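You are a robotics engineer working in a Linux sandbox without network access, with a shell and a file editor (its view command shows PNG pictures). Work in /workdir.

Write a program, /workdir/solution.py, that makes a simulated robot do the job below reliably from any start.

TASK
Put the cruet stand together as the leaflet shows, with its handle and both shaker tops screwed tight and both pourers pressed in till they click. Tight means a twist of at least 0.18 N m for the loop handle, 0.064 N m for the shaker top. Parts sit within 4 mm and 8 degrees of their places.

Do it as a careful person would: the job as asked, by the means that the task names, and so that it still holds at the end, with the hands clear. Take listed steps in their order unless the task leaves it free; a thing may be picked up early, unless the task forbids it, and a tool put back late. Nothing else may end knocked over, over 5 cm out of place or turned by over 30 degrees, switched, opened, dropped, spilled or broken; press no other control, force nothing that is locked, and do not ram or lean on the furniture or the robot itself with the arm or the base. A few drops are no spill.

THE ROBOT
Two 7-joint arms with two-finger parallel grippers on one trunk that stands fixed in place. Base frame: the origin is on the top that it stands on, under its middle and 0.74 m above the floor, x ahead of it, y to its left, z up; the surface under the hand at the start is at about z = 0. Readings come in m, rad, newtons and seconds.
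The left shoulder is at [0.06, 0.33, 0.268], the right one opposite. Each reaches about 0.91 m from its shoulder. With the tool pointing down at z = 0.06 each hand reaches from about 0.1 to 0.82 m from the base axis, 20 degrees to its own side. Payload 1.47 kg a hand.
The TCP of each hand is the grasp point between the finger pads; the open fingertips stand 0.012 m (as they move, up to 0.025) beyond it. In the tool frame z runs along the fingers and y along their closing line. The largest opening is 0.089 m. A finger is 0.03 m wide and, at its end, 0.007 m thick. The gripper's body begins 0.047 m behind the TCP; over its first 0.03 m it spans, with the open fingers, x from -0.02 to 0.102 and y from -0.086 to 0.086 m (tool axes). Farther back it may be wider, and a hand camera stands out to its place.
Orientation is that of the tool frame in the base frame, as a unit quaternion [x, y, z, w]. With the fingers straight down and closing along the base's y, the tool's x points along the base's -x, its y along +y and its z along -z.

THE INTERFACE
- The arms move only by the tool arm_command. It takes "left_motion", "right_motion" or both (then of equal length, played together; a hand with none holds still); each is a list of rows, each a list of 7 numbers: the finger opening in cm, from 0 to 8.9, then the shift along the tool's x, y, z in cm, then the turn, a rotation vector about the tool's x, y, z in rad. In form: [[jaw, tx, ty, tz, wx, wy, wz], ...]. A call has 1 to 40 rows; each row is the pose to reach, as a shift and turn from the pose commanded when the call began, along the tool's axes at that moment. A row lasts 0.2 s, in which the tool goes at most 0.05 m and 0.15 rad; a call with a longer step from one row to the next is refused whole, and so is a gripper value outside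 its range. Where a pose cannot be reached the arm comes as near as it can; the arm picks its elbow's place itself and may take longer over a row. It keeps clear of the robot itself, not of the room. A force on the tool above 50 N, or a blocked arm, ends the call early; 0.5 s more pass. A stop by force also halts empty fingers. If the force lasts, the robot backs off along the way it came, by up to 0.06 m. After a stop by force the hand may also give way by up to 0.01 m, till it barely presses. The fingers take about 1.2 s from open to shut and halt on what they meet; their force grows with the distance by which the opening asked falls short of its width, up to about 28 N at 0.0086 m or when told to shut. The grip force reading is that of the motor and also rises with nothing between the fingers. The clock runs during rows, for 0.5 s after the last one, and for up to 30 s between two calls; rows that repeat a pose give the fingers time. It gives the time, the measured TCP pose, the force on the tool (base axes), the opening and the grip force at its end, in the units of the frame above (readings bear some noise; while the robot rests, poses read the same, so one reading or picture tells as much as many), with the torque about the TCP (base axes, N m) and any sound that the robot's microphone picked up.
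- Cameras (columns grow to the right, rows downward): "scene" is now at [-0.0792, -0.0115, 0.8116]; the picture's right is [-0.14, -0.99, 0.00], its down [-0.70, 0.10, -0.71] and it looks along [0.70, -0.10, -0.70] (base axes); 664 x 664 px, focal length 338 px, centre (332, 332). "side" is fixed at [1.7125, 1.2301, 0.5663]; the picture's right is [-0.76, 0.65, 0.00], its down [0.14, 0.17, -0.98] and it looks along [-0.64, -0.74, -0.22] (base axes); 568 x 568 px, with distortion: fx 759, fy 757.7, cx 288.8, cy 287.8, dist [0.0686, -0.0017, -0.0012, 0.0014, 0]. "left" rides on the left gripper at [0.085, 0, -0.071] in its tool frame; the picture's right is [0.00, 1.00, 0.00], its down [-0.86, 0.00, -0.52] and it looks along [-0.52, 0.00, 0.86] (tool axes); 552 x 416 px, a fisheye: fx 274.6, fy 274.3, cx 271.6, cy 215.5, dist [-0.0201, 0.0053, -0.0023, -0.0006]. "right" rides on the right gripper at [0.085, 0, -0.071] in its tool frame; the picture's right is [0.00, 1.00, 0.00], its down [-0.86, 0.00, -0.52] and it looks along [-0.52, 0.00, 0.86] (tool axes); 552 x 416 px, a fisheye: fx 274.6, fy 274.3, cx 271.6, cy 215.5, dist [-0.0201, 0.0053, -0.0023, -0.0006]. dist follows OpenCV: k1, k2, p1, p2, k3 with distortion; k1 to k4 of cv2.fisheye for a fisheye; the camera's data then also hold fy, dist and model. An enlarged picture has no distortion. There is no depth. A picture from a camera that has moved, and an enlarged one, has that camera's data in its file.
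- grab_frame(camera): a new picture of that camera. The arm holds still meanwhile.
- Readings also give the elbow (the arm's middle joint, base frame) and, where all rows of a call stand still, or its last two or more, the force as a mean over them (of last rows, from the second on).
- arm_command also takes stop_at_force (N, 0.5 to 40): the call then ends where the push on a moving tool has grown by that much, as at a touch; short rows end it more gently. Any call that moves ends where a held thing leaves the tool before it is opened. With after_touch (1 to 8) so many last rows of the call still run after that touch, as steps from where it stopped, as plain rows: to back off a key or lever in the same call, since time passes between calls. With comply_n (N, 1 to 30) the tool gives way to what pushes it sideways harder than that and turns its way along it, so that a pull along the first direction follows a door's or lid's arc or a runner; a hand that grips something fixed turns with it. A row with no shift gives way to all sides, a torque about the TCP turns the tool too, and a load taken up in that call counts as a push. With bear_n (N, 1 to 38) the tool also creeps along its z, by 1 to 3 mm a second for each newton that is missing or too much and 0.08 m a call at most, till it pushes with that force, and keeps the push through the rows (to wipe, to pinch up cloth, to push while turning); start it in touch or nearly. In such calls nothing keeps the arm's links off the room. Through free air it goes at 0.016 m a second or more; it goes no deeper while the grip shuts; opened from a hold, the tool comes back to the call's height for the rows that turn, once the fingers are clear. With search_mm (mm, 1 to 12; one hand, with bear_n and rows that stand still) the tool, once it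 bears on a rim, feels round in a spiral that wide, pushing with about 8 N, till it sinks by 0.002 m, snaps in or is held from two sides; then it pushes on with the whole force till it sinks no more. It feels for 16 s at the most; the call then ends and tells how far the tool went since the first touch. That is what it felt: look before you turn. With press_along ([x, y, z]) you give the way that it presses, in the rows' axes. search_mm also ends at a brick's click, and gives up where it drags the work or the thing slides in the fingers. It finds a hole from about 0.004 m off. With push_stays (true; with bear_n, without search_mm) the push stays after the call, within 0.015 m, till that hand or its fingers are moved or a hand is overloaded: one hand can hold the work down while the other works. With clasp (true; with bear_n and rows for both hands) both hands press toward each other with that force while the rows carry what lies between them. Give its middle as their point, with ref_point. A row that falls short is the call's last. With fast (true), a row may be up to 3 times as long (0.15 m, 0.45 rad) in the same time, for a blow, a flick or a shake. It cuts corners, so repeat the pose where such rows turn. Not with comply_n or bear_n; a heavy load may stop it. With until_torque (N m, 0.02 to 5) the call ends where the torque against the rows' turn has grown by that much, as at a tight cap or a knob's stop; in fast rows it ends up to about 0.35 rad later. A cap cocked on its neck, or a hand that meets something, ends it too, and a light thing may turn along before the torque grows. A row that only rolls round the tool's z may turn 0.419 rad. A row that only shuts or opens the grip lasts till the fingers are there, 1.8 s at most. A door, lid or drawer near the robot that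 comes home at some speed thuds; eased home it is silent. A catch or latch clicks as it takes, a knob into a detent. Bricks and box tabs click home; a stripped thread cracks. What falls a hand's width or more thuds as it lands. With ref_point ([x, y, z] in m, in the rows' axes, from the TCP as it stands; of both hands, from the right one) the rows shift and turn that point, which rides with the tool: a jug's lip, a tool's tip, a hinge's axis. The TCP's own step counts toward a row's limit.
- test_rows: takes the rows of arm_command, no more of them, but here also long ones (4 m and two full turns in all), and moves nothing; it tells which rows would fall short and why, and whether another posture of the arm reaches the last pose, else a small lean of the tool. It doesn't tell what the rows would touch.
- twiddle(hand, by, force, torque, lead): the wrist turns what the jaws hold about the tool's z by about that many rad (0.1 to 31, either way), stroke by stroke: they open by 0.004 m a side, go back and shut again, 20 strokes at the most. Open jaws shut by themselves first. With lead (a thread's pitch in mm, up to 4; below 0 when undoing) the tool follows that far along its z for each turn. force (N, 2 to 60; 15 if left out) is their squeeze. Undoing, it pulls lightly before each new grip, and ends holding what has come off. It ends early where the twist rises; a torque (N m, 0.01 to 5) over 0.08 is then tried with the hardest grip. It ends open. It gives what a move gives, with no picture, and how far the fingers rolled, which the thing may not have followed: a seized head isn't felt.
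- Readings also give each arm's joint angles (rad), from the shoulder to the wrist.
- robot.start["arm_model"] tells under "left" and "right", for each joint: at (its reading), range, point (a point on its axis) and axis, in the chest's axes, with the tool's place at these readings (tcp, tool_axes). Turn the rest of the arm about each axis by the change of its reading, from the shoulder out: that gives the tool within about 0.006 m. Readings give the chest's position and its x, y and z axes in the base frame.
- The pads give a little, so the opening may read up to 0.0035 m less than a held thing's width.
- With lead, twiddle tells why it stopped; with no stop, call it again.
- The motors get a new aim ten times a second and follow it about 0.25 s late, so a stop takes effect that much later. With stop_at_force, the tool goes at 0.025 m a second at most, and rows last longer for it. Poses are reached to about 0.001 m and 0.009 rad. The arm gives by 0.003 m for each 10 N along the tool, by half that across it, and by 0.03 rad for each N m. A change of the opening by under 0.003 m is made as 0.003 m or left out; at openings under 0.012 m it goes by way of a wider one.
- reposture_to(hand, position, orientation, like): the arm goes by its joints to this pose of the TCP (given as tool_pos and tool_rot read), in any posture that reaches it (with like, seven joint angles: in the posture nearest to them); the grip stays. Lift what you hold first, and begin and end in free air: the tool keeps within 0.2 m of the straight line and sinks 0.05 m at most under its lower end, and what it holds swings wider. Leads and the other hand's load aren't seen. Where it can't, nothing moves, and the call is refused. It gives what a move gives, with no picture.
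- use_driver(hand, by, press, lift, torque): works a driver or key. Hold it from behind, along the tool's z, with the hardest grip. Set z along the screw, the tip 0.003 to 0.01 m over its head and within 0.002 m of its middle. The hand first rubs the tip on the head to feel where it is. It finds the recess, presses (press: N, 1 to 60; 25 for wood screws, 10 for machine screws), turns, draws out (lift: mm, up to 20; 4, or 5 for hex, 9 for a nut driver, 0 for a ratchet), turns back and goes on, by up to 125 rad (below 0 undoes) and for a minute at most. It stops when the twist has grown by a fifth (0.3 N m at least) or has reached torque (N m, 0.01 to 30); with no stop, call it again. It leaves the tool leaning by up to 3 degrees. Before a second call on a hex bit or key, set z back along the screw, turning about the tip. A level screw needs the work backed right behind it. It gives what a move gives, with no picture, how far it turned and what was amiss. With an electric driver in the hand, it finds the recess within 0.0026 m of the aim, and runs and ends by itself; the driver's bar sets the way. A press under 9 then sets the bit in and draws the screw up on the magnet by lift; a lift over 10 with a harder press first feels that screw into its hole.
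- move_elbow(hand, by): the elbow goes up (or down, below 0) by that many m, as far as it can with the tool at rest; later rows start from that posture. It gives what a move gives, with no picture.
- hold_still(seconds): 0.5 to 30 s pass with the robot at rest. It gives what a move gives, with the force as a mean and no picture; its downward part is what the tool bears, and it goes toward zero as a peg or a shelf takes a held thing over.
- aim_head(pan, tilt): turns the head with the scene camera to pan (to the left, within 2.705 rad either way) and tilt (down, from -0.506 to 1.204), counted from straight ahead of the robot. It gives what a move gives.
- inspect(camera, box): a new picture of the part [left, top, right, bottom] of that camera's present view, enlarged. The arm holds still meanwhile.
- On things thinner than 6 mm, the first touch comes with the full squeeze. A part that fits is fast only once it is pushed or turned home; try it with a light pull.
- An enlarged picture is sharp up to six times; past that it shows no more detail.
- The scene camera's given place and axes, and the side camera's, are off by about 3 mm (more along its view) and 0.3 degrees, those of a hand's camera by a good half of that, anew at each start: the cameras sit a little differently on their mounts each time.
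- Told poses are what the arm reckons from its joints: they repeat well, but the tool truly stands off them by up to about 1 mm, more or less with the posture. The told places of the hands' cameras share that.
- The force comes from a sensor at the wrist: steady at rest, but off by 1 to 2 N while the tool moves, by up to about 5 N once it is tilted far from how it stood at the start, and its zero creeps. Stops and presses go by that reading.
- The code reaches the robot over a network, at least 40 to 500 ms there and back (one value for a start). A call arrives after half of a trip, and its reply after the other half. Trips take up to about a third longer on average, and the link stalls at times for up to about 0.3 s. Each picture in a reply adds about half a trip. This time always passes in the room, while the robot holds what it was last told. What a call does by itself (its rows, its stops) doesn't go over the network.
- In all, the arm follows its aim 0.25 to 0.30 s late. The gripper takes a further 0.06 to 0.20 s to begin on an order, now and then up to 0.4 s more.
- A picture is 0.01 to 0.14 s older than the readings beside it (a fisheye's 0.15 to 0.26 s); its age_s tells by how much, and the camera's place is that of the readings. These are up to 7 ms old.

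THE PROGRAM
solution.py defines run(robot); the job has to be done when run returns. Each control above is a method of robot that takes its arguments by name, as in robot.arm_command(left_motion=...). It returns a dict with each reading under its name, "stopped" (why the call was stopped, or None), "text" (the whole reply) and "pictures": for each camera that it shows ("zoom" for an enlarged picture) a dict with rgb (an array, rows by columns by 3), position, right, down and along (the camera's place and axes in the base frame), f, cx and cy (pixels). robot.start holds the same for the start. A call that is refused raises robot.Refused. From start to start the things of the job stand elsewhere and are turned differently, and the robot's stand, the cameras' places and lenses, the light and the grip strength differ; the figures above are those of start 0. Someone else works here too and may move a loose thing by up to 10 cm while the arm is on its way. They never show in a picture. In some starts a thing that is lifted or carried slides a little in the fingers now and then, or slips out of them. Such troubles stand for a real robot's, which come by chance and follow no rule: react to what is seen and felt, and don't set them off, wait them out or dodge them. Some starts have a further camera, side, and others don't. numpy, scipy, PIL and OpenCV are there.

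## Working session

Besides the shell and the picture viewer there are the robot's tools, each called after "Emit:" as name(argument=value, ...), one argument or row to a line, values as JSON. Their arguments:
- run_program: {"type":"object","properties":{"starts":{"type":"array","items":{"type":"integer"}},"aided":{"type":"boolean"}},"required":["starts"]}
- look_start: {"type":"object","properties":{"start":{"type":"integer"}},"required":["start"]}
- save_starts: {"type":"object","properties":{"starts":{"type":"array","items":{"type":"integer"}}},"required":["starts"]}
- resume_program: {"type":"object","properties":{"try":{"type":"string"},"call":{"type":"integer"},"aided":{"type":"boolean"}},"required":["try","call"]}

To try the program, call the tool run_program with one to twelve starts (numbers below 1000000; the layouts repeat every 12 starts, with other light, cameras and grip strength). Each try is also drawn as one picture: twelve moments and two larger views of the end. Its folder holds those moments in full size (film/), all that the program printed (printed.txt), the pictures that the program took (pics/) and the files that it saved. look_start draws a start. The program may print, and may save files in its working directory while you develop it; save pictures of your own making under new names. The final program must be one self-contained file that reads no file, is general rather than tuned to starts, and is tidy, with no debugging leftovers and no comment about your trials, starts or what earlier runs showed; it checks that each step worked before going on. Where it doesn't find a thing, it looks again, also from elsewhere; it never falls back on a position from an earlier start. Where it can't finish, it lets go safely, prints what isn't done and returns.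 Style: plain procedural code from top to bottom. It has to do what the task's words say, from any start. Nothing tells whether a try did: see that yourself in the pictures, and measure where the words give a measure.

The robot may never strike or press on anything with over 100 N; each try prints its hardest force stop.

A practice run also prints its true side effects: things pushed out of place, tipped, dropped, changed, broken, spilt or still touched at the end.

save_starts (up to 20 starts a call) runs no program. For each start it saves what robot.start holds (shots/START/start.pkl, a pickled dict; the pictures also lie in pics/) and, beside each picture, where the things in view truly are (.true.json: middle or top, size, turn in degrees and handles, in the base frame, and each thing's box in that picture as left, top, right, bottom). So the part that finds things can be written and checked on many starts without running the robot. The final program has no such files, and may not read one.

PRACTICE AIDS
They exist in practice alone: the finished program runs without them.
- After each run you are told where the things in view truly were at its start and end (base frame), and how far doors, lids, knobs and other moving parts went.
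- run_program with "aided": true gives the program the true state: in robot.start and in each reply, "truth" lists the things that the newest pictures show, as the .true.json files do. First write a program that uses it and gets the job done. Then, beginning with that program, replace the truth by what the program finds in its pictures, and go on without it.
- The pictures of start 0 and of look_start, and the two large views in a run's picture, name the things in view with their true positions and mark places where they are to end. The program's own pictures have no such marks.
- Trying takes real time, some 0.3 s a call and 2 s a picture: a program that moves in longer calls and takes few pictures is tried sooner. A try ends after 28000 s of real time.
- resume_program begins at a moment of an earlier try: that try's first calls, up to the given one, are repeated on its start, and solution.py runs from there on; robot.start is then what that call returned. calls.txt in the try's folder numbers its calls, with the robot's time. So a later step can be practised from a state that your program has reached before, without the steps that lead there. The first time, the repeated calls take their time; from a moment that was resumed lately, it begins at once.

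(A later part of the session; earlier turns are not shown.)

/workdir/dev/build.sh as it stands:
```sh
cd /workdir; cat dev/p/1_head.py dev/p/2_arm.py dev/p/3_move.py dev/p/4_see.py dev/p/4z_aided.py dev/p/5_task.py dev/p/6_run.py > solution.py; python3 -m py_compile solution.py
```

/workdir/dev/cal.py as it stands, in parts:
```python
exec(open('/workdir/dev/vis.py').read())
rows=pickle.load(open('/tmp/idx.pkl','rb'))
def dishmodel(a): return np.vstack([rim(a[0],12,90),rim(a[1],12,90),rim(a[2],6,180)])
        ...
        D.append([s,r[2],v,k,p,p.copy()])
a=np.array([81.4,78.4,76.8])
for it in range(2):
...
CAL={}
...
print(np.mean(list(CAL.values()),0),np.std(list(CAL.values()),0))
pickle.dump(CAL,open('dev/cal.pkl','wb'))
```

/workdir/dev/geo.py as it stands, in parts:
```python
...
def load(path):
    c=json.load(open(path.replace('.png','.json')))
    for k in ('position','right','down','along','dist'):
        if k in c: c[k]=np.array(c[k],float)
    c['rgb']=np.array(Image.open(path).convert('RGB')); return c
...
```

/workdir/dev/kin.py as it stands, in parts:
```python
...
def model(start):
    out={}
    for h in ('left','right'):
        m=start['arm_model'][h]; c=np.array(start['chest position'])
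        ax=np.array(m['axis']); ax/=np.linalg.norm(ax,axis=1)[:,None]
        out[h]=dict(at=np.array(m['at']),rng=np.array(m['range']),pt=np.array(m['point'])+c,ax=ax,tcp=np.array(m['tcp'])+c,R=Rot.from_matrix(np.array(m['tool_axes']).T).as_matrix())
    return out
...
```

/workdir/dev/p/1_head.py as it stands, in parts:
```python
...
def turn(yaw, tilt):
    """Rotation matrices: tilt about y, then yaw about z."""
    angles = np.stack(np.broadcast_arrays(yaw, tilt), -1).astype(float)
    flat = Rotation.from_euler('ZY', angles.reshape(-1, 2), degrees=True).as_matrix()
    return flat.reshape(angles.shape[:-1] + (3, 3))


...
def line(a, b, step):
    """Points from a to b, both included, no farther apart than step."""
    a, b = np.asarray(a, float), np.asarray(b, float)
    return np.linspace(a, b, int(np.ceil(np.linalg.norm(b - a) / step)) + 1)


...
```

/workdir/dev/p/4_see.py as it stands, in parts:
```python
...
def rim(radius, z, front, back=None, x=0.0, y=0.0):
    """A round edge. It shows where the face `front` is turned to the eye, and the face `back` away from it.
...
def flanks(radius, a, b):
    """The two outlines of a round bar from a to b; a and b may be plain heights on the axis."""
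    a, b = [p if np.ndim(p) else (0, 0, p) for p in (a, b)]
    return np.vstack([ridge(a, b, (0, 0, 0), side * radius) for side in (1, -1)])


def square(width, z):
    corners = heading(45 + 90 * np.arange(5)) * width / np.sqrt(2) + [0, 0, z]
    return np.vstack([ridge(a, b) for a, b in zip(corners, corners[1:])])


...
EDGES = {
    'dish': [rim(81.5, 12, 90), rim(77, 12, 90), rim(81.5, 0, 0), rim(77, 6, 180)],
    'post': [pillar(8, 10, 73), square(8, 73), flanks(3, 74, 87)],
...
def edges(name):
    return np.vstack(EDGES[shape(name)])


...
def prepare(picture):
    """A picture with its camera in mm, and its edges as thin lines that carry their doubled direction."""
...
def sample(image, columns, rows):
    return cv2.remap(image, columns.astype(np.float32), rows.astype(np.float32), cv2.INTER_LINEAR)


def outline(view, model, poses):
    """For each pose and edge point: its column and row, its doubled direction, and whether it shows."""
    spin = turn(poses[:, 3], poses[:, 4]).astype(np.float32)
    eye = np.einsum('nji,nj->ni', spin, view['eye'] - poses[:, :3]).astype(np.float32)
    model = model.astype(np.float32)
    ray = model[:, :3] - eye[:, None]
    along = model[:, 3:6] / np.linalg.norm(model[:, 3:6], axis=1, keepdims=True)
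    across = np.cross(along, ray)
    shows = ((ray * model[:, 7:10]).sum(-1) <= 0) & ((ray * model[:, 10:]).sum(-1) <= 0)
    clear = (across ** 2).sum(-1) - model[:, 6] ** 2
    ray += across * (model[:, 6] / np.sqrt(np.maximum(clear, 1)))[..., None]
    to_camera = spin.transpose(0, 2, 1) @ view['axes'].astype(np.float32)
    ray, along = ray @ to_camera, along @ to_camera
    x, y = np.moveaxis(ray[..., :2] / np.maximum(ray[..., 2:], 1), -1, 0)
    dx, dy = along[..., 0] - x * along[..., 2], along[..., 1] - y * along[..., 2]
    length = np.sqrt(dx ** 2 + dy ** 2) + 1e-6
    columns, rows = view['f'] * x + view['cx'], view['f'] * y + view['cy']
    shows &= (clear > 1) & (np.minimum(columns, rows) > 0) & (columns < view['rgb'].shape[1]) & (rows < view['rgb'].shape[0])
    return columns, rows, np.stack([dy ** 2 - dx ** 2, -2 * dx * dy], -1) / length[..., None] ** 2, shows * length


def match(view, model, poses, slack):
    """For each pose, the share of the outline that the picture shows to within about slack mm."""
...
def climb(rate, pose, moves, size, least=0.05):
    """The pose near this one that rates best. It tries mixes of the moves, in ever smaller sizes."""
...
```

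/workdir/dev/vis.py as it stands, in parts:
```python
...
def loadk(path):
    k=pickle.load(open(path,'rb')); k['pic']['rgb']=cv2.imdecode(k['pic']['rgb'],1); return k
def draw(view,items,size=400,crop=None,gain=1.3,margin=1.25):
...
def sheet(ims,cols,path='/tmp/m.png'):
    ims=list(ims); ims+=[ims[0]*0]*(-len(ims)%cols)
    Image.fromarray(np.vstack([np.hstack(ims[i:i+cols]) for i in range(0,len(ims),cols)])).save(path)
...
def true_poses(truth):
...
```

```bash
cd /workdir; sed -i 's/a=np.array(\[81.4,78.4,76.8\])/a=np.array([82.6,79.6,77.7])/' dev/cal.py; python3 dev/cal.py | tail -1
cat > dev/acc.py <<'E'
exec(open('/workdir/dev/vis.py').read())
rows=pickle.load(open('/tmp/idx.pkl','rb')); CAL=pickle.load(open('dev/cal.pkl','rb'))
def view_of(r):
    k=loadk(r[1]); v=prepare(k['pic']); v['eye']=v['eye']-k['tool'][1]@CAL[r[0],r[2]]; del k['pic']; return v,k
def data(names,cond=lambda r,p:True):
    D=[]
    for r in rows:
        if r[3]!='survey' and not r[4] and r[3][0].split()[0] in names:
            v,k=view_of(r); T=[t for t in true_poses(k['truth']) if t[0]==r[3][0].split()[0]]
            if not T: continue
            p=min(T,key=lambda t:np.linalg.norm(t[1][:3]-k['things'][r[3][0]][:3]))[1]
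            if cond(r,p): D.append([v,p,p.copy(),r,k])
    return D
def refit(D,m,moves=(0,1),size=1):
    S=[]
    for d in D: d[2],s=climb(lambda P,sl:match(d[0],m,P,sl),d[2],np.eye(5)[list(moves)],size); S.append(s)
    print('n',len(D),'score',np.round(np.sort(S),2),'err rms',np.sqrt(np.mean([(d[2]-d[1])**2 for d in D],0)))
def rzmap(D,Rs,Zs,k=3):
    out=np.zeros((3,len(Zs),len(Rs)))
    for j,r in enumerate(Rs):
        for c,m in enumerate((rim(r,0,0),rim(r,0,180),flanks(r,-1,1))):
            for d in D:
                P=np.tile(d[2],(len(Zs),1)); P[:,:3]+=Zs[:,None]*turn(d[2][3],d[2][4])[:,2]
                u,w,di,we=outline(d[0],m,P)
                if 1 not in d[0]['lines']: d[0]['lines'][1]=cv2.GaussianBlur(d[0]['lines'][0],(0,0),1.2)*3
                f=np.minimum((sample(d[0]['lines'][1],u,w)*di).sum(-1),1)
                out[c,:,j]+=(f*we).sum(1)/np.maximum(we.sum(1),0.3)/len(D)
    return out
def show(out,Rs,Zs,k):
    ims=[]
    for o in out:
        im=cv2.applyColorMap(np.clip(o[::-1]*300,0,255).astype(np.uint8),cv2.COLORMAP_INFERNO)[...,::-1]
        im=cv2.resize(im,None,fx=k,fy=k,interpolation=cv2.INTER_NEAREST).copy()
        for z in Zs[np.abs(Zs/10-np.round(Zs/10))<1e-6]: y=int((Zs[-1]-z)/(Zs[1]-Zs[0])*k+k/2); cv2.line(im,(0,y),(6,y),(0,255,255)); cv2.putText(im,f'{z:.0f}',(8,y+4),0,0.35,(0,255,255))
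        for r in Rs[np.abs(Rs/5-np.round(Rs/5))<1e-6]: x=int((r-Rs[0])/(Rs[1]-Rs[0])*k+k/2); cv2.line(im,(x,0),(x,6),(0,255,255)); cv2.putText(im,f'{r:.0f}',(x-5,17),0,0.35,(0,255,255))
        ims.append(im)
    return ims
def peaks(out,Rs,Zs,thr=0.25):
    from scipy.ndimage import maximum_filter
    for nm,o in zip(('front','back'),out):
        I=np.argwhere((o==maximum_filter(o,(11,7)))&(o>thr)); print(nm,[(round(Rs[j],1),round(Zs[i],1),round(o[i,j],2)) for i,j in I].__repr__().replace('np.float64',''))
    print('flank',' '.join(f'{Zs[i]:.0f}:{Rs[np.argmax(out[2,i])]:.1f}({out[2,i].max():.1f})' for i in range(0,len(Zs),max(1,len(Zs)//24))))
E
cat > /tmp/a.py <<'E'
exec(open('/workdir/dev/acc.py').read())
ims=[]
for names,R1,Z1 in ((('salt','pepper'),20,70),(('holder',),20,70)):
    D=data(names,lambda r,p:p[2]<5)
    m=np.vstack([flanks(16,12,49)]) if 'salt' in names else edges('holder')
    refit(D,m if 'salt' not in names else edges('salt'))
    if 'salt' in names:
        for d in D:
            lat=np.cross([0,0,1],d[1][:3]-d[0]['eye']); lat/=np.linalg.norm(lat); d[2][:3]=d[1][:3]+lat*((d[2]-d[1])[:3]@lat)
    Rs=np.arange(4,R1+.01,0.25); Zs=np.arange(-4,Z1+.01,0.25)
    o=rzmap(D,Rs,Zs); peaks(o,Rs,Zs); ims+=show(o,Rs,Zs,3)
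sheet(ims,6)
E
python3 /tmp/a.py
```

```text
[-0.32  0.13  0.23] [1.3  0.88 1.56]
n 12 score [0.28 0.3  0.41 0.41 0.42 0.43 0.5  0.5  0.51 0.52 0.53 0.54] err rms [3.45 2.24 0.   0.   0.  ]
front [((13.0), (0.5), (0.27)), ((16.5), (0.8), (0.31)), ((14.2), (3.0), (0.33)), ((12.8), (4.2), (0.26)), ((16.5), (11.0), (0.36)), ((6.2), (34.5), (0.26)), ((8.5), (36.8), (0.33)), ((10.2), (39.0), (0.34)), ((14.2), (46.2), (0.48)), ((16.0), (48.5), (0.43)), ((12.2), (49.2), (0.3))]
back [((16.5), (46.5), (0.3)), ((14.2), (47.2), (0.29)), ((12.8), (49.0), (0.28)), ((15.8), (49.8), (0.39)), ((13.2), (52.2), (0.34)), ((11.2), (54.0), (0.3)), ((11.8), (60.8), (0.26))]
flank -4:16.2(0.4) -1:16.0(0.4) 2:16.0(0.4) 5:16.2(0.3) 8:16.5(0.4) 11:16.2(0.4) 14:16.2(0.4) 17:16.5(0.4) 20:16.5(0.4) 23:16.5(0.4) 26:16.5(0.4) 29:16.2(0.4) 32:16.2(0.4) 35:16.5(0.4) 38:16.5(0.4) 41:14.2(0.5) 44:16.2(0.5) 47:14.0(0.4) 50:12.2(0.4) 53:11.5(0.4) 56:12.2(0.3) 59:12.0(0.1) 62:11.5(0.2) 65:11.2(0.0) 68:11.0(0.0)
n 11 score [0.19 0.34 0.37 0.41 0.49 0.53 0.56 0.56 0.61 0.7  0.71] err rms [2.09 2.46 0.   0.   0.  ]
front [((13.8), (-0.5), (0.66)), ((11.0), (49.0), (0.26)), ((14.0), (52.0), (0.56))]
back []
flank -4:14.0(0.5) -1:14.0(0.5) 2:14.0(0.5) 5:13.8(0.5) 8:13.8(0.6) 11:14.0(0.6) 14:14.0(0.6) 17:14.0(0.6) 20:14.0(0.7) 23:14.0(0.7) 26:14.0(0.7) 29:14.0(0.6) 32:14.0(0.6) 35:14.0(0.6) 38:13.8(0.6) 41:13.8(0.5) 44:5.0(0.5) 47:8.2(0.6) 50:8.2(0.7) 53:8.2(0.6) 56:8.0(0.6) 59:4.5(0.6) 62:7.5(0.6) 65:7.5(0.5) 68:7.8(0.4)
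```

View /tmp/m.png

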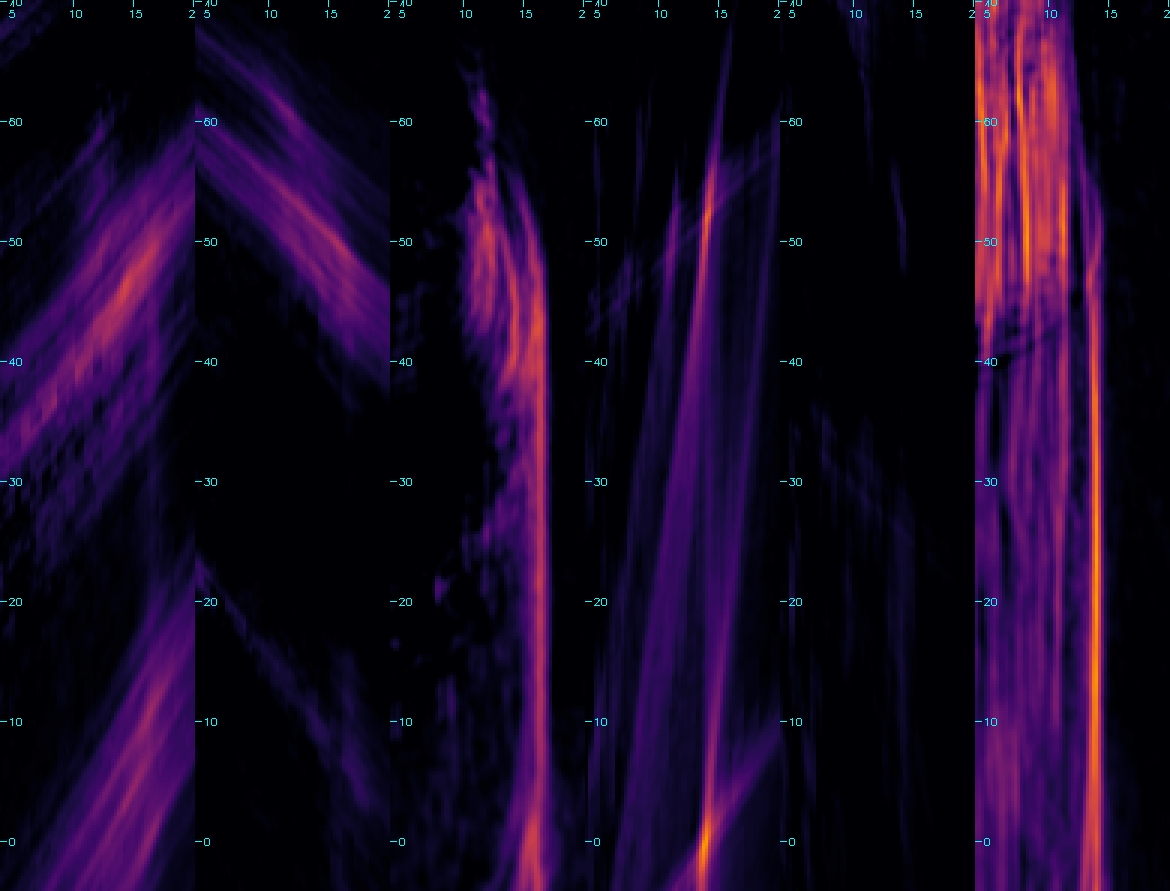

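```bash
cd /workdir; cat > /tmp/a.py <<'E'
exec(open('/workdir/dev/acc.py').read())
ims=[]
D=data(('holder',),lambda r,p:p[2]<5); refit(D,edges('holder'))
for d in D: print(d[3][0],d[1],d[2]-d[1],actual if 0 else '',np.degrees(np.arccos(-d[4]['tool'][1][2,2])).round())
for names in (('salt',),('pepper',),('oil',),('vinegar',)):
    D=data(names,lambda r,p:p[2]<5)
    for d in (D[0],D[-1]):
        m=np.vstack([rim(16,0,0),rim(16,10,0),rim(16,50,90),rim(12,61,90)]) if names[0] in('salt','pepper') else np.vstack([rim(21,0,0),rim(21,22,0),rim(21,68,0),rim(10.5,110,90)])
        ims.append(draw(d[0],[(m,d[1])],400,gain=1.6))
sheet(ims,4)
E
python3 /tmp/a.py
```

```text
n 11 score [0.19 0.34 0.37 0.41 0.49 0.53 0.56 0.56 0.61 0.7  0.71] err rms [2.09 2.46 0.   0.   0.  ]
0 [637. 100.   4.  90.   0.] [-4.19  5.44  0.    0.    0.  ]  30.0
1 [601. 344.   4.  90.   0.] [3.25 0.   0.   0.   0.  ]  30.0
2 [637. 100.   4.  90.   0.] [ 0.   -0.88  0.    0.    0.  ]  30.0
3 [637. 100.   4.  90.   0.] [0.   3.94 0.   0.   0.  ]  30.0
4 [637. 100.   4.  90.   0.] [2.19 2.   0.   0.   0.  ]  30.0
5 [657. 111.   4.  96.   0.] [0.44 0.56 0.   0.   0.  ]  30.0
7 [587. 350.   4.  90.   0.] [ 0.44 -1.31  0.    0.    0.  ]  30.0
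8 [637. 100.   4.  90.   0.] [-3.5  3.5  0.   0.   0. ]  30.0
9 [653.  93.   4.  90.   0.] [1.44 0.56 0.   0.   0.  ]  30.0
10 [646.  95.   4.  87.   0.] [ 0.38 -1.    0.    0.    0.  ]  30.0
11 [587. 250.   4.  90.   0.] [-0.38  0.94  0.    0.    0.  ]  30.0
```

View /tmp/m.png

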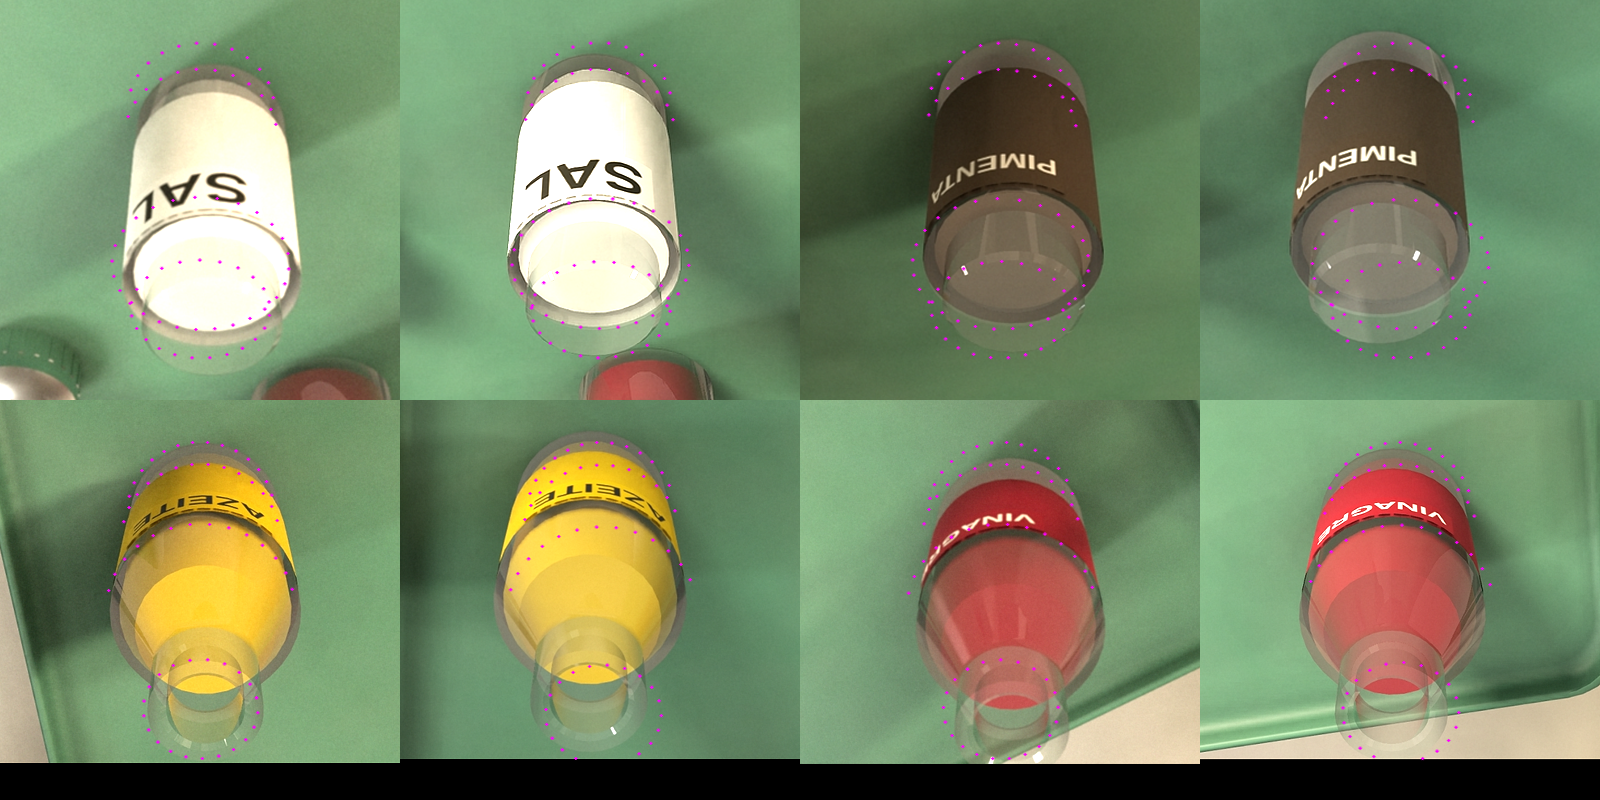

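```bash
cd /workdir; sed -i "s/v\['eye'\]=v\['eye'\]-k/v['eye']=v['eye']+k/" dev/acc.py
cat > /tmp/a.py <<'E'
exec(open('/workdir/dev/acc.py').read())
ims=[]
D=data(('holder',),lambda r,p:p[2]<5); refit(D,edges('holder'))
for d in D: print(d[3][0],d[2][:2]-d[1][:2],end=' ')
print()
for names,R1,Z1,m in ((('salt','pepper'),20,70,[flanks(16.3,12,44),rim(16.3,11,0),rim(16.3,45,0)]),(('oil','vinegar'),24,116,[flanks(21.3,22,60)])):
    D=data(names,lambda r,p:p[2]<5)
    refit(D,np.vstack(m),size=0.5)
    for d in D:
        lat=np.cross([0,0,1],d[1][:3]-d[0]['eye']); lat/=np.linalg.norm(lat); d[2][:3]=d[1][:3]+lat*((d[2]-d[1])[:3]@lat)
    Rs=np.arange(4,R1+.01,0.25); Zs=np.arange(-4,Z1+.01,0.5)
    o=rzmap(D,Rs,Zs); peaks(o,Rs,Zs); ims+=[cv2.resize(i,(260,800)) for i in show(o,Rs,Zs,4)]
sheet(ims,6)
E
python3 /tmp/a.py
```

```text
n 11 score [0.4  0.57 0.58 0.59 0.6  0.61 0.62 0.68 0.69 0.74 0.76] err rms [0.62 1.24 0.   0.   0.  ]
0 [-0.75  2.06] 1 [-0.12  0.19] 2 [-0.56 -2.38] 3 [ 0.75 -0.12] 4 [0.94 1.81] 5 [ 0.06 -0.44] 7 [0.19 0.56] 8 [0.19 1.06] 9 [0.06 1.  ] 10 [-1.31  1.  ] 11 [-0.25  0.  ] 
n 12 score [0.61 0.63 0.63 0.63 0.65 0.65 0.66 0.67 0.71 0.73 0.74 0.74] err rms [1.37 0.8  0.   0.   0.  ]
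front [((15.8), (0.0), (0.38)), ((16.2), (11.5), (0.45)), ((4.2), (34.0), (0.31)), ((7.2), (37.0), (0.33)), ((9.2), (39.5), (0.37)), ((14.2), (47.0), (0.63)), ((16.2), (49.5), (0.59)), ((12.2), (50.5), (0.3))]
back [((14.0), (48.0), (0.39)), ((16.2), (49.0), (0.45)), ((12.2), (50.0), (0.36)), ((12.0), (60.0), (0.35))]
flank -4:15.8(0.6) -1:15.8(0.6) 2:15.8(0.7) 5:16.0(0.6) 8:16.2(0.6) 11:16.2(0.6) 14:16.2(0.7) 17:16.2(0.7) 20:16.2(0.7) 23:16.2(0.7) 26:16.2(0.7) 29:16.0(0.6) 32:16.0(0.6) 35:16.2(0.7) 38:16.2(0.7) 41:16.0(0.7) 44:16.0(0.7) 47:14.0(0.7) 50:12.2(0.6) 53:11.2(0.5) 56:12.2(0.4) 59:12.0(0.2) 62:11.8(0.3) 65:10.0(0.1) 68:10.5(-0.0)
n 10 score [0.79 0.83 0.84 0.86 0.87 0.87 0.87 0.88 0.88 0.9 ] err rms [1.56 0.9  0.   0.   0.  ]
front [((20.8), (1.5), (0.36)), ((18.2), (2.0), (0.27)), ((19.2), (7.0), (0.28)), ((21.0), (7.5), (0.32)), ((9.2), (21.5), (0.26)), ((21.2), (23.0), (0.46)), ((10.8), (26.5), (0.31)), ((13.2), (33.5), (0.36)), ((19.0), (57.5), (0.43)), ((21.2), (59.0), (0.57)), ((10.0), (93.5), (0.27)), ((10.8), (96.5), (0.27))]
back [((21.5), (57.0), (0.27)), ((21.0), (61.0), (0.27)), ((21.0), (67.0), (0.34)), ((18.8), (68.0), (0.38)), ((15.0), (76.0), (0.31)), ((7.2), (96.5), (0.33)), ((7.0), (108.5), (0.33))]
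flank -4:20.8(0.7) 1:21.0(0.6) 6:21.0(0.6) 11:21.0(0.6) 16:21.0(0.6) 21:21.0(0.6) 26:21.0(0.7) 31:21.0(0.7) 36:21.0(0.8) 41:21.0(0.7) 46:21.0(0.6) 51:21.0(0.6) 56:21.0(0.6) 61:18.8(0.6) 66:18.5(0.6) 71:18.0(0.6) 76:19.2(0.4) 81:16.0(0.2) 86:10.2(0.2) 91:6.8(0.3) 96:7.2(0.5) 101:10.5(0.5) 106:6.8(0.6) 111:6.8(0.4) 116:9.5(0.1)
```

View /tmp/m.png

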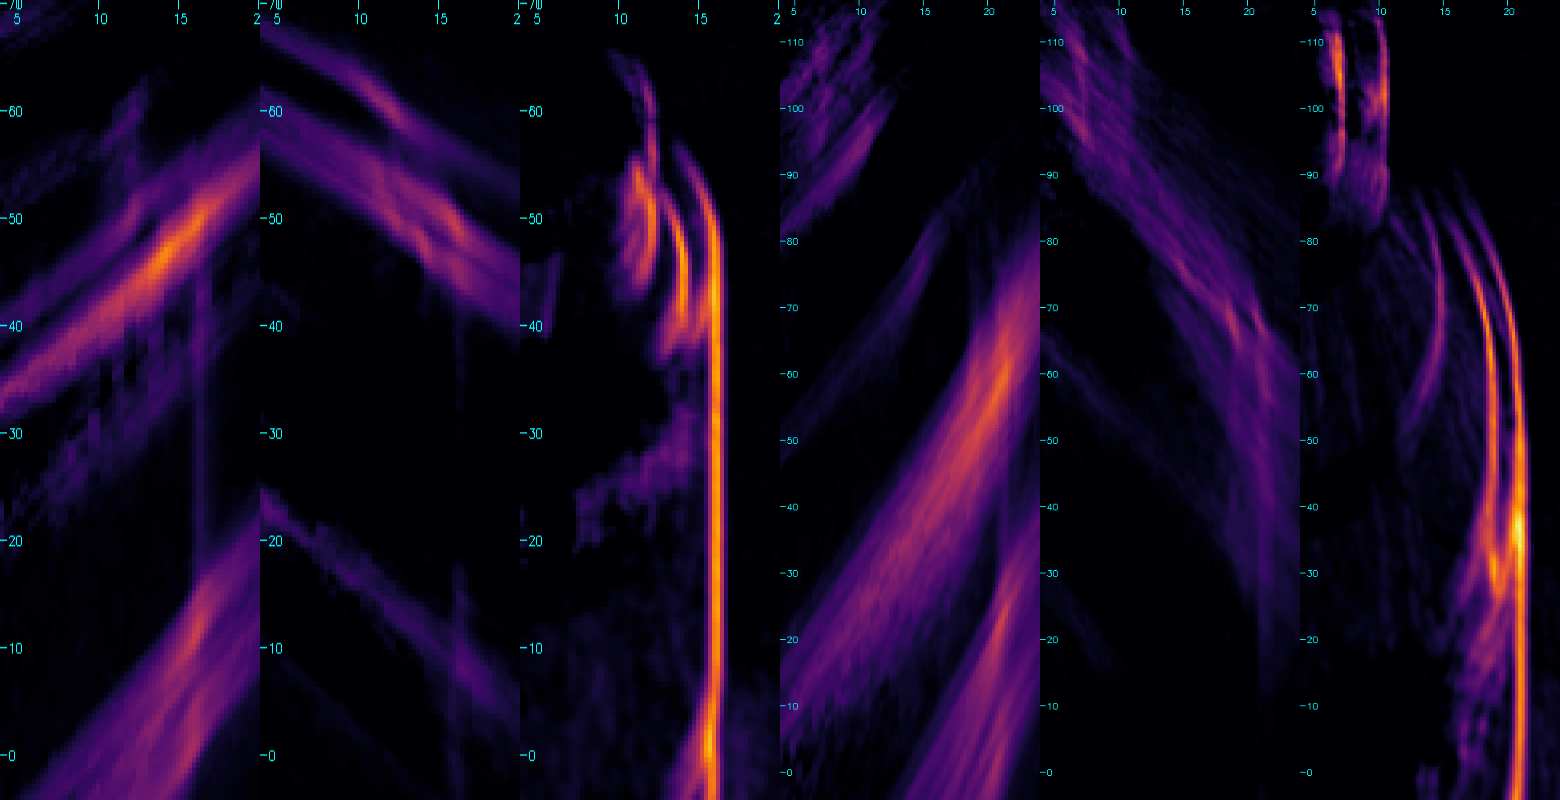

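```bash
cd /workdir; cat >> dev/acc.py <<'E'
def build(e):
    return rim(*e[1:]) if e[0]=='r' else flanks(e[1],e[2],e[3])
def tune(D,E,fixedz=(),rounds=3,moves=(0,1),tight=0.35):
    for it in range(rounds):
        refit(D,np.vstack([build(e) for e in E]),moves,0.5)
        for i,e in enumerate(E):
            best_=(-9,)
            for dr in np.arange(-0.4,0.41,0.1):
                m=build([e[0],e[1]+dr,*e[2:]]); dz=np.arange(-1,1.01,0.1) if e[0]=='r' and i not in fixedz else np.zeros(1)
                S=0
                for d in D:
                    P=np.tile(d[2],(len(dz),1)); P[:,:3]+=dz[:,None]*turn(d[2][3],d[2][4])[:,2]
                    S=S+match(d[0],m,P,tight)/len(D)
                j=np.argmax(S-1e-3*abs(dz)); best_=max(best_,(S[j],dr,dz[j]))
            e[1]=round(e[1]+best_[1],2); e[2]=round(e[2]+best_[2],2)
            if it==rounds-1: print('  ',[x if isinstance(x,str) or x is None else float(x) for x in e],round(float(best_[0]),2))
    al=[]
    for d in D:
        u=(d[1][:3]-d[0]['eye'])[:2]; u/=np.linalg.norm(u); e=(d[2]-d[1])[:2]; al.append((e@u,e@[-u[1],u[0]]))
    print('  along/lateral mean',np.mean(al,0),'std',np.std(al,0))
E
cat > /tmp/a.py <<'E'
exec(open('/workdir/dev/acc.py').read())
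D=data(('salt','pepper'),lambda r,p:p[2]<5)
tune(D,[['f',16.1,2,48],['r',15.8,0,0],['r',16.2,11.5,0],['r',14.1,5,0],['r',16.2,48.5,0],['r',16,50,180],['r',14.1,47.5,90],['r',12.1,50,90],['r',12,60.5,90],['f',12,51,60]],fixedz=(1,))
D=data(('oil','vinegar'),lambda r,p:p[2]<5)
tune(D,[['f',21,2,66],['r',20.8,0,0],['r',21.2,22.5,0],['r',18.8,6,0],['r',21.2,59,0],['r',21,68,180],['r',18.8,68,90],['r',15,78,90],['r',10.5,96,90],['r',7,96,90],['r',7,110,90],['r',10.5,110,90],['f',10.5,97,109],['f',7,97,109]],fixedz=(1,11))
D=data(('holder',),lambda r,p:p[2]<5)
tune(D,[['f',14,0,52],['r',13.8,0,0],['r',14,52,0],['r',14,52,180],['r',11.5,52,0]],fixedz=(1,))
D=data(('top',),lambda r,p:p[2]<5)
refit(D,edges('top'),size=0.5)
Rs=np.arange(2,20.01,0.25); Zs=np.arange(-4,24,0.25)
o=rzmap(D,Rs,Zs); peaks(o,Rs,Zs); ims=[cv2.resize(i,(400,400)) for i in show(o,Rs,Zs,4)]
sheet(ims+[draw(d[0],[(edges('top'),d[2])],400) for d in D[:5]],4)
E
python3 /tmp/a.py
```

```text
n 12 score [0.43 0.44 0.54 0.55 0.55 0.57 0.58 0.58 0.65 0.65 0.65 0.69] err rms [0.89 0.75 0.   0.   0.  ]
n 12 score [0.53 0.54 0.64 0.64 0.66 0.66 0.68 0.7  0.71 0.77 0.78 0.82] err rms [0.86 0.74 0.   0.   0.  ]
n 12 score [0.54 0.55 0.64 0.64 0.67 0.68 0.68 0.7  0.72 0.77 0.79 0.83] err rms [0.86 0.74 0.   0.   0.  ]
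   ['f', 16.1, 2.0, 48.0] 0.78
   ['r', 15.2, 0.0, 0.0] 0.64
   ['r', 16.1, 12.6, 0.0] 0.9
   ['r', 14.2, 4.8, 0.0] 0.48
   ['r', 16.1, 49.9, 0.0] 0.92
   ['r', 16.1, 49.5, 180.0] 0.86
   ['r', 14.1, 47.4, 90.0] 0.84
   ['r', 12.0, 50.2, 90.0] 0.65
   ['r', 12.1, 60.2, 90.0] 0.54
   ['f', 12.0, 51.0, 60.0] 0.44
  along/lateral mean [-0.1 -0. ] std [0.89 0.69]
n 10 score [0.47 0.48 0.52 0.53 0.53 0.54 0.54 0.56 0.56 0.57] err rms [0.81 0.89 0.   0.   0.  ]
n 10 score [0.55 0.58 0.61 0.61 0.63 0.63 0.63 0.64 0.65 0.65] err rms [0.79 0.91 0.   0.   0.  ]
n 10 score [0.57 0.6  0.63 0.63 0.64 0.65 0.65 0.66 0.66 0.66] err rms [0.79 0.91 0.   0.   0.  ]
   ['f', 21.0, 2.0, 66.0] 0.81
   ['r', 20.5, 0.0, 0.0] 0.66
   ['r', 21.0, 22.3, 0.0] 0.89
   ['r', 19.2, 6.3, 0.0] 0.43
   ['r', 21.2, 60.5, 0.0] 0.98
   ['r', 20.8, 68.7, 180.0] 0.51
   ['r', 18.8, 68.3, 90.0] 0.45
   ['r', 14.9, 76.3, 90.0] 0.66
   ['r', 10.5, 96.1, 90.0] 0.58
   ['r', 7.2, 97.3, 90.0] 0.65
   ['r', 7.1, 108.8, 90.0] 0.65
   ['r', 10.5, 110.0, 90.0] 0.49
   ['f', 10.4, 97.0, 109.0] 0.62
   ['f', 7.0, 97.0, 109.0] 0.61
  along/lateral mean [0.04 0.19] std [0.88 0.79]
n 11 score [0.28 0.38 0.54 0.55 0.56 0.57 0.65 0.66 0.68 0.73 0.74] err rms [0.7  1.02 0.   0.   0.  ]
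n 11 score [0.26 0.39 0.51 0.57 0.57 0.58 0.66 0.68 0.69 0.74 0.75] err rms [0.71 1.   0.   0.   0.  ]
n 11 score [0.26 0.39 0.51 0.57 0.57 0.58 0.66 0.68 0.69 0.74 0.75] err rms [0.71 1.   0.   0.   0.  ]
   ['f', 13.9, 0.0, 52.0] 0.52
   ['r', 13.8, 0.0, 0.0] 0.74
   ['r', 14.1, 52.0, 0.0] 0.74
   ['r', 14.0, 51.9, 180.0] 0.25
   ['r', 11.3, 51.9, 0.0] 0.35
  along/lateral mean [ 0.59 -0.5 ] std [0.8  0.51]
n 10 score [0.59 0.62 0.62 0.68 0.71 0.71 0.74 0.75 0.76 0.79] err rms [0.79 0.96 0.   0.   0.  ]
front [((14.2), (-3.2), (0.45)), ((15.5), (-2.2), (0.43)), ((16.0), (13.5), (0.91)), ((5.0), (18.0), (0.34))]
back [((16.5), (5.2), (0.26)), ((2.0), (12.8), (0.28)), ((16.0), (13.5), (0.81)), ((12.2), (16.8), (0.32)), ((5.0), (18.0), (0.27))]
flank -4:15.8(0.7) -3:15.8(0.7) -2:15.5(0.7) -1:15.5(0.7) 0:15.5(0.7) 1:15.5(0.6) 2:15.5(0.6) 3:15.5(0.6) 4:15.5(0.5) 5:15.2(0.5) 6:15.2(0.6) 7:15.2(0.7) 8:15.2(0.6) 9:15.0(0.5) 10:15.0(0.5) 11:15.0(0.5) 12:15.0(0.4) 13:14.8(0.4) 14:14.8(0.4) 15:14.8(0.4) 16:14.5(0.4) 17:14.5(0.5) 18:14.5(0.4) 19:14.2(0.4) 20:14.2(0.4) 21:14.2(0.3) 22:14.0(0.3) 23:14.0(0.3)
```

View /tmp/m.png

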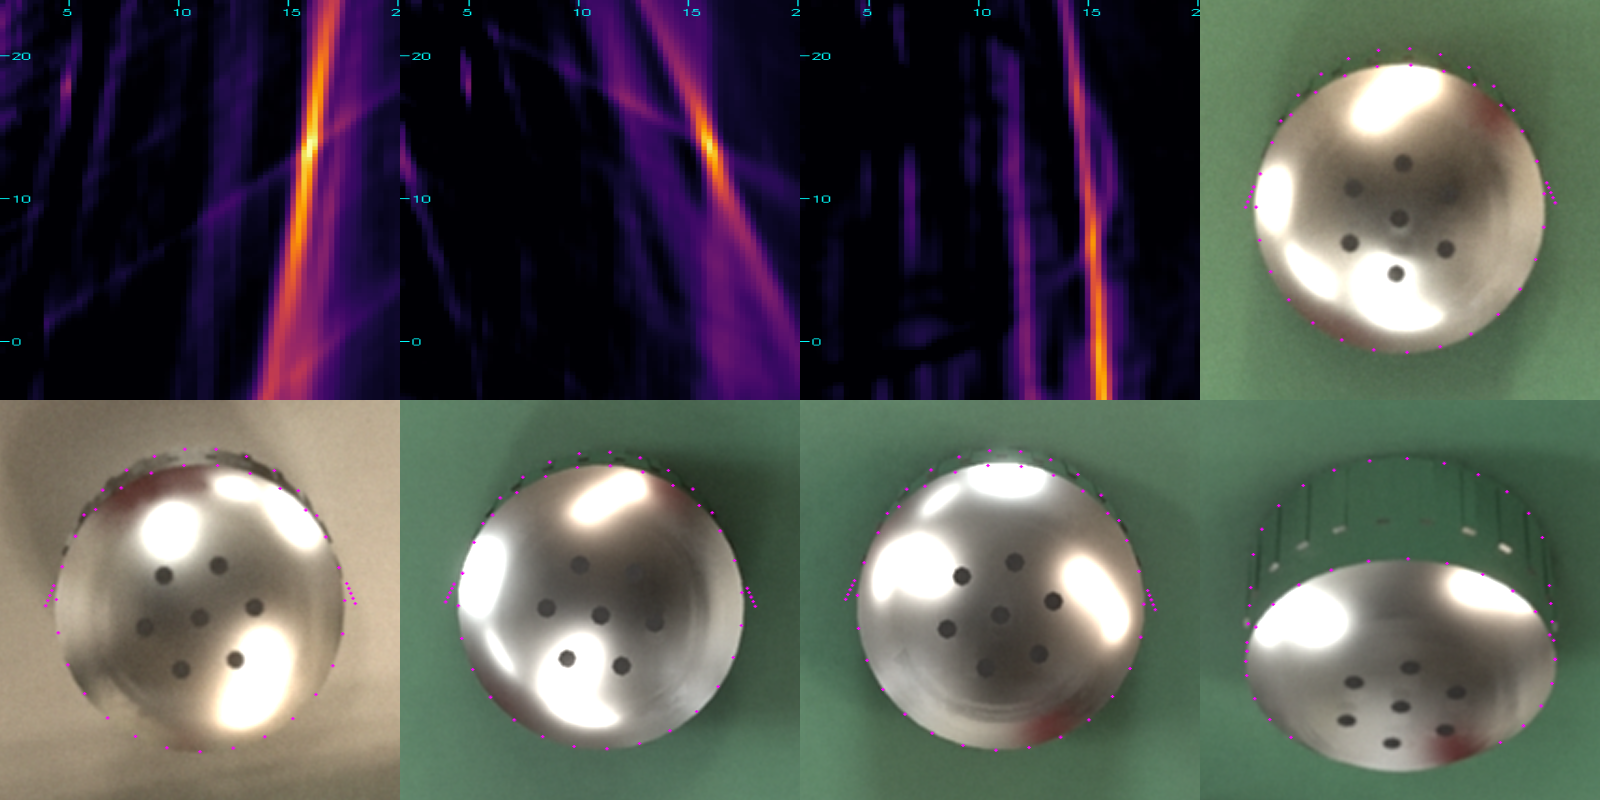

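```bash
cd /workdir; python3 - <<'E'
s=open('dev/p/4_see.py').read()
s=s.replace("""    clear = (across ** 2).sum(-1) - model[:, 6] ** 2
    ray += across * (model[:, 6] / np.sqrt(np.maximum(clear, 1)))[..., None]
""","""    apart = np.maximum((across ** 2).sum(-1), 1)
    clear = apart - model[:, 6] ** 2
    ray += (across * np.sqrt(np.maximum(clear, 0))[..., None] - np.cross(across, along) * model[:, 6:7]) * (model[:, 6] / apart)[..., None]
""")
s=s.replace("'dish': [rim(81.5, 12, 90), rim(77, 12, 90), rim(81.5, 0, 0), rim(77, 6, 180)]","'dish': [rim(82.6, 12, 90), rim(79.6, 12, 90), rim(77.7, 6, 180)]")
open('dev/p/4_see.py','w').write(s)
E
cat > /tmp/a.py <<'E'
exec(open('/workdir/dev/acc.py').read())
ims=[]
D=data(('carrier',),lambda r,p:p[2]<5); refit(D,edges('carrier'),(0,1,3),1)
ims+=[draw(d[0],[(edges('carrier'),d[2])],800,gain=1.8,margin=1.05) for d in D[:1]]
D=data(('handle',),lambda r,p:p[2]<25); refit(D,edges('handle'),(0,1,3),1); print([d[1] for d in D[:3]])
a=[draw(d[0],[(edges('handle'),d[2])],400,gain=1.6,margin=1.5) for d in D[:2]]
D=data(('pourer',),lambda r,p:p[2]<25)
for d in D: d[1]=d[4]['things'][d[3][3][0]].copy(); d[2]=d[1].copy()
refit(D,edges('pourer'),(0,1,2,3,4),1)
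a+=[draw(d[0],[(edges('pourer'),d[2])],400,gain=1.8) for d in D[:2]]
ims.append(np.vstack([np.hstack(a[:2]),np.hstack(a[2:])]))
sheet(ims,2)
E
python3 /tmp/a.py
```

```text
n 15 score [0.39 0.41 0.42 0.44 0.44 0.44 0.45 0.48 0.48 0.5  0.5  0.5  0.5  0.51 0.52] err rms [5.82 1.5  0.   0.29 0.  ]
n 11 score [0.43 0.48 0.48 0.52 0.56 0.56 0.58 0.59 0.61 0.64 0.67] err rms [0.72 1.75 0.   0.89 0.  ]
[array([ 568., -581.,    4.,   78.,    0.]), array([ 533., -254.,    4.,   99.,    0.]), array([ 554., -552.,    4.,   86.,    0.])]
n 16 score [0.44 0.49 0.51 0.52 0.53 0.55 0.58 0.58 0.59 0.59 0.6  0.61 0.67 0.71 0.71 0.72] err rms [2.51 2.86 7.57 0.95 3.25]
```

View /tmp/m.png

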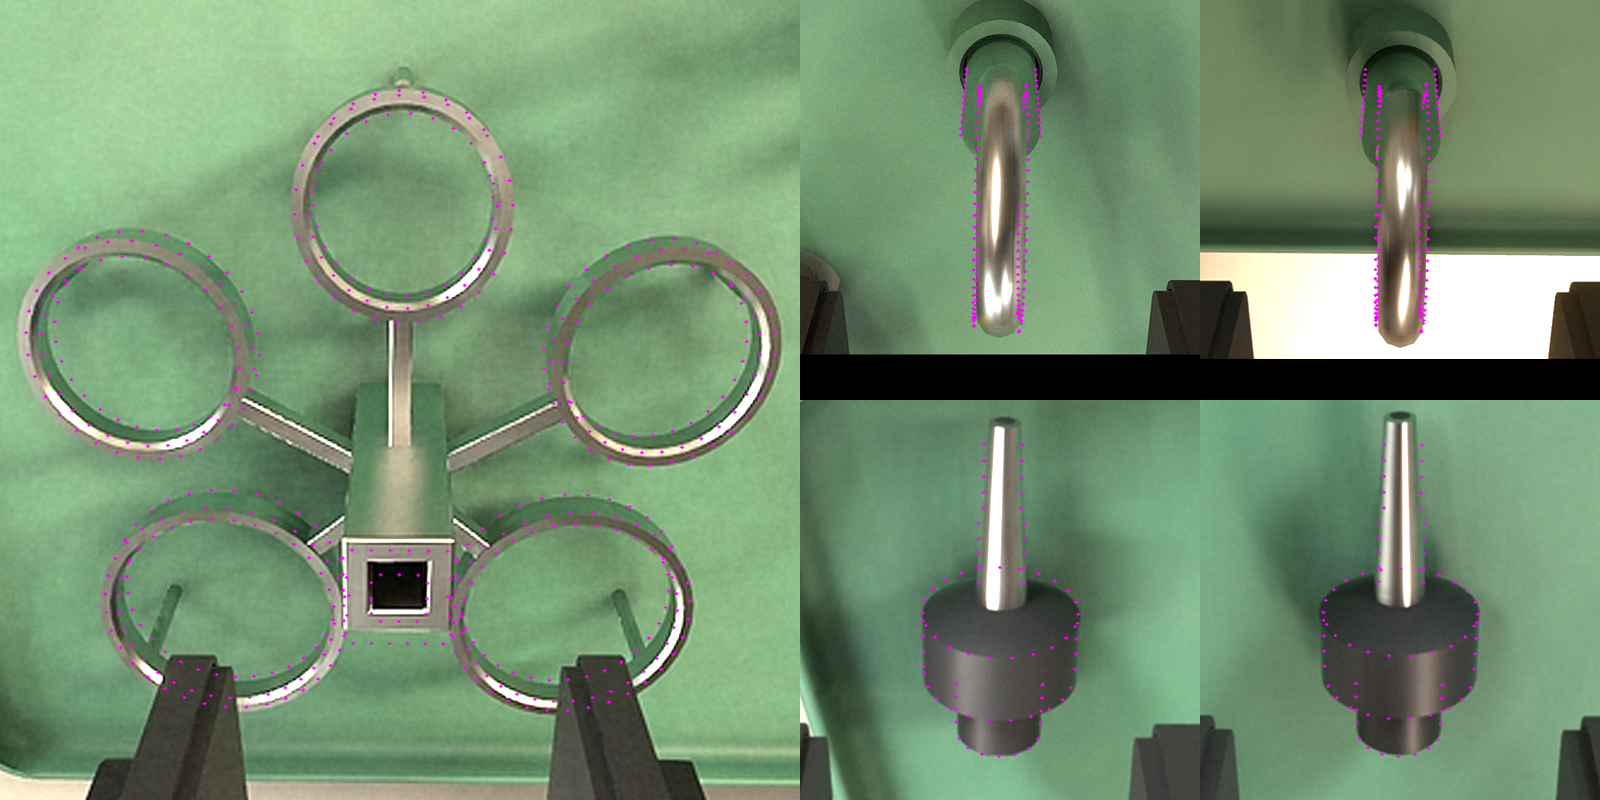

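```bash
cd /workdir; cat > /tmp/a.py <<'E'
exec(open('/workdir/dev/acc.py').read())
D=[]
for r in rows:
    if r[3]==('carrier',) and not r[4] or r[3] in(('dish','carrier'),('dish','carrier','handle')) and r[4] in(None,'handle','holder'):
        v,k=view_of(r); p=[t for t in true_poses(k['truth']) if t[0]=='carrier'][0][1]
        on=r[3][0]=='dish'
        if on: p,_=climb(lambda P,sl:match(v,edges('dish'),P-[0,0,6,0,0],sl),p,np.eye(5)[:2],1)
        elif p[2]>4.5: continue
        D.append([v,p,p.copy(),r,k,on])
a=dict(hy=-52.2,hR=18.1,sx=46.6,sy=-27.4,sR=20.1,cx=35.8,cy=28.1,cR=25.1,w=2.6,zt=32,zb=24.5,st=66,so=18,si=9.6)
def model(a):
    R=[(0,a['hy'],a['hR']),(a['sx'],a['sy'],a['sR']),(-a['sx'],a['sy'],a['sR']),(a['cx'],a['cy'],a['cR']),(-a['cx'],a['cy'],a['cR'])]
    return [square(a['so'],a['st']),square(a['si'],a['st'])]+[np.vstack([rim(r-dw,z,f,None,x,y) for x,y,r in R]) for dw,z,f in((0,a['zt'],90),(a['w'],a['zt'],90),(0,a['zb'],0),(a['w'],a['zb'],180))]
def total(a,D,sl): m=np.vstack(model(a)); return np.mean([match(d[0],m,d[2][None],sl)[0] for d in D])
from scipy.optimize import minimize
on=[d for d in D if d[5]]; print(len(D),len(on))
keys=list(a)
for it,sl in enumerate((1.2,0.8,0.5,0.4)):
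    m=np.vstack(model(a))
    for d in D: d[2],_=climb(lambda P,s:match(d[0],m,P,max(s,sl)),d[2],np.eye(5)[[3] if d[5] else [0,1,3]],1)
    E=on if it<2 else D
    for rep in range(2):
      for k in keys:
        xs=a[k]+np.array([-2,-1,-.5,0,.5,1,2])*sl*0.6; S=[total({**a,k:x},E,sl) for x in xs]; a[k]=round(float(xs[np.argmax(S)]),2)
    print(a,total(a,D,0.4))
for i,m in enumerate(model(a)): print(i,[np.mean([match(d[0],m,d[2][None],0.4)[0] for d in D if d[5]==o]).round(2) for o in(0,1)])
print(np.array([d[2]-d[1] for d in D if not d[5]])[:,[0,1,3]].T)
sheet([draw(d[0],[(np.vstack(model(a)),d[2])],700,gain=1.8,margin=1.05) for d in (D[0],on[-1])],2)
E
time python3 /tmp/a.py
```

```text
55 40
{'hy': -51.48, 'hR': 17.02, 'sx': 47.68, 'sy': -26.32, 'sR': 19.02, 'cx': 36.88, 'cy': 30.26, 'cR': 24.02, 'w': 0.44, 'zt': 30.56, 'zb': 27.38, 'st': 67.08, 'so': 16.92, 'si': 8.88} 0.44687766
{'hy': -52.2, 'hR': 16.78, 'sx': 48.16, 'sy': -26.32, 'sR': 18.3, 'cx': 37.36, 'cy': 30.26, 'cR': 23.54, 'w': -0.04, 'zt': 30.56, 'zb': 29.3, 'st': 67.08, 'so': 17.16, 'si': 8.88} 0.48495403
{'hy': -52.2, 'hR': 16.63, 'sx': 47.86, 'sy': -26.32, 'sR': 18.45, 'cx': 37.51, 'cy': 30.56, 'cR': 23.54, 'w': -0.04, 'zt': 30.11, 'zb': 30.05, 'st': 66.63, 'so': 17.16, 'si': 8.88} 0.50778717
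{'hy': -52.32, 'hR': 16.63, 'sx': 47.74, 'sy': -26.32, 'sR': 18.57, 'cx': 37.51, 'cy': 30.8, 'cR': 23.54, 'w': -0.04, 'zt': 30.11, 'zb': 30.05, 'st': 66.63, 'so': 17.04, 'si': 9.0} 0.5130775
0 [np.float32(0.58), np.float32(0.47)]
1 [np.float32(0.59), np.float32(0.23)]
2 [np.float32(0.57), np.float32(0.5)]
3 [np.float32(0.57), np.float32(0.5)]
4 [np.float32(0.54), np.float32(0.47)]
5 [np.float32(0.59), np.float32(0.52)]
[[ 0.06  0.38 -1.   -0.56 -2.75  0.62 -0.19 -0.62  0.38 -0.94  0.12 -1.38  0.94  1.69  1.25]
 [ 0.31  0.19 -0.25  0.25  0.69 -0.81  0.81 -0.12 -0.31 -0.44 -0.31  1.12 -0.5  -0.5   0.12]
 [ 0.69  1.06 -1.44 -1.5   2.81 -1.25 -1.69 -1.69  1.   -0.25 -1.69  0.25 -1.19  0.56 -0.94]]
real	0m18.937s
user	0m18.706s
sys	0m0.564s
```

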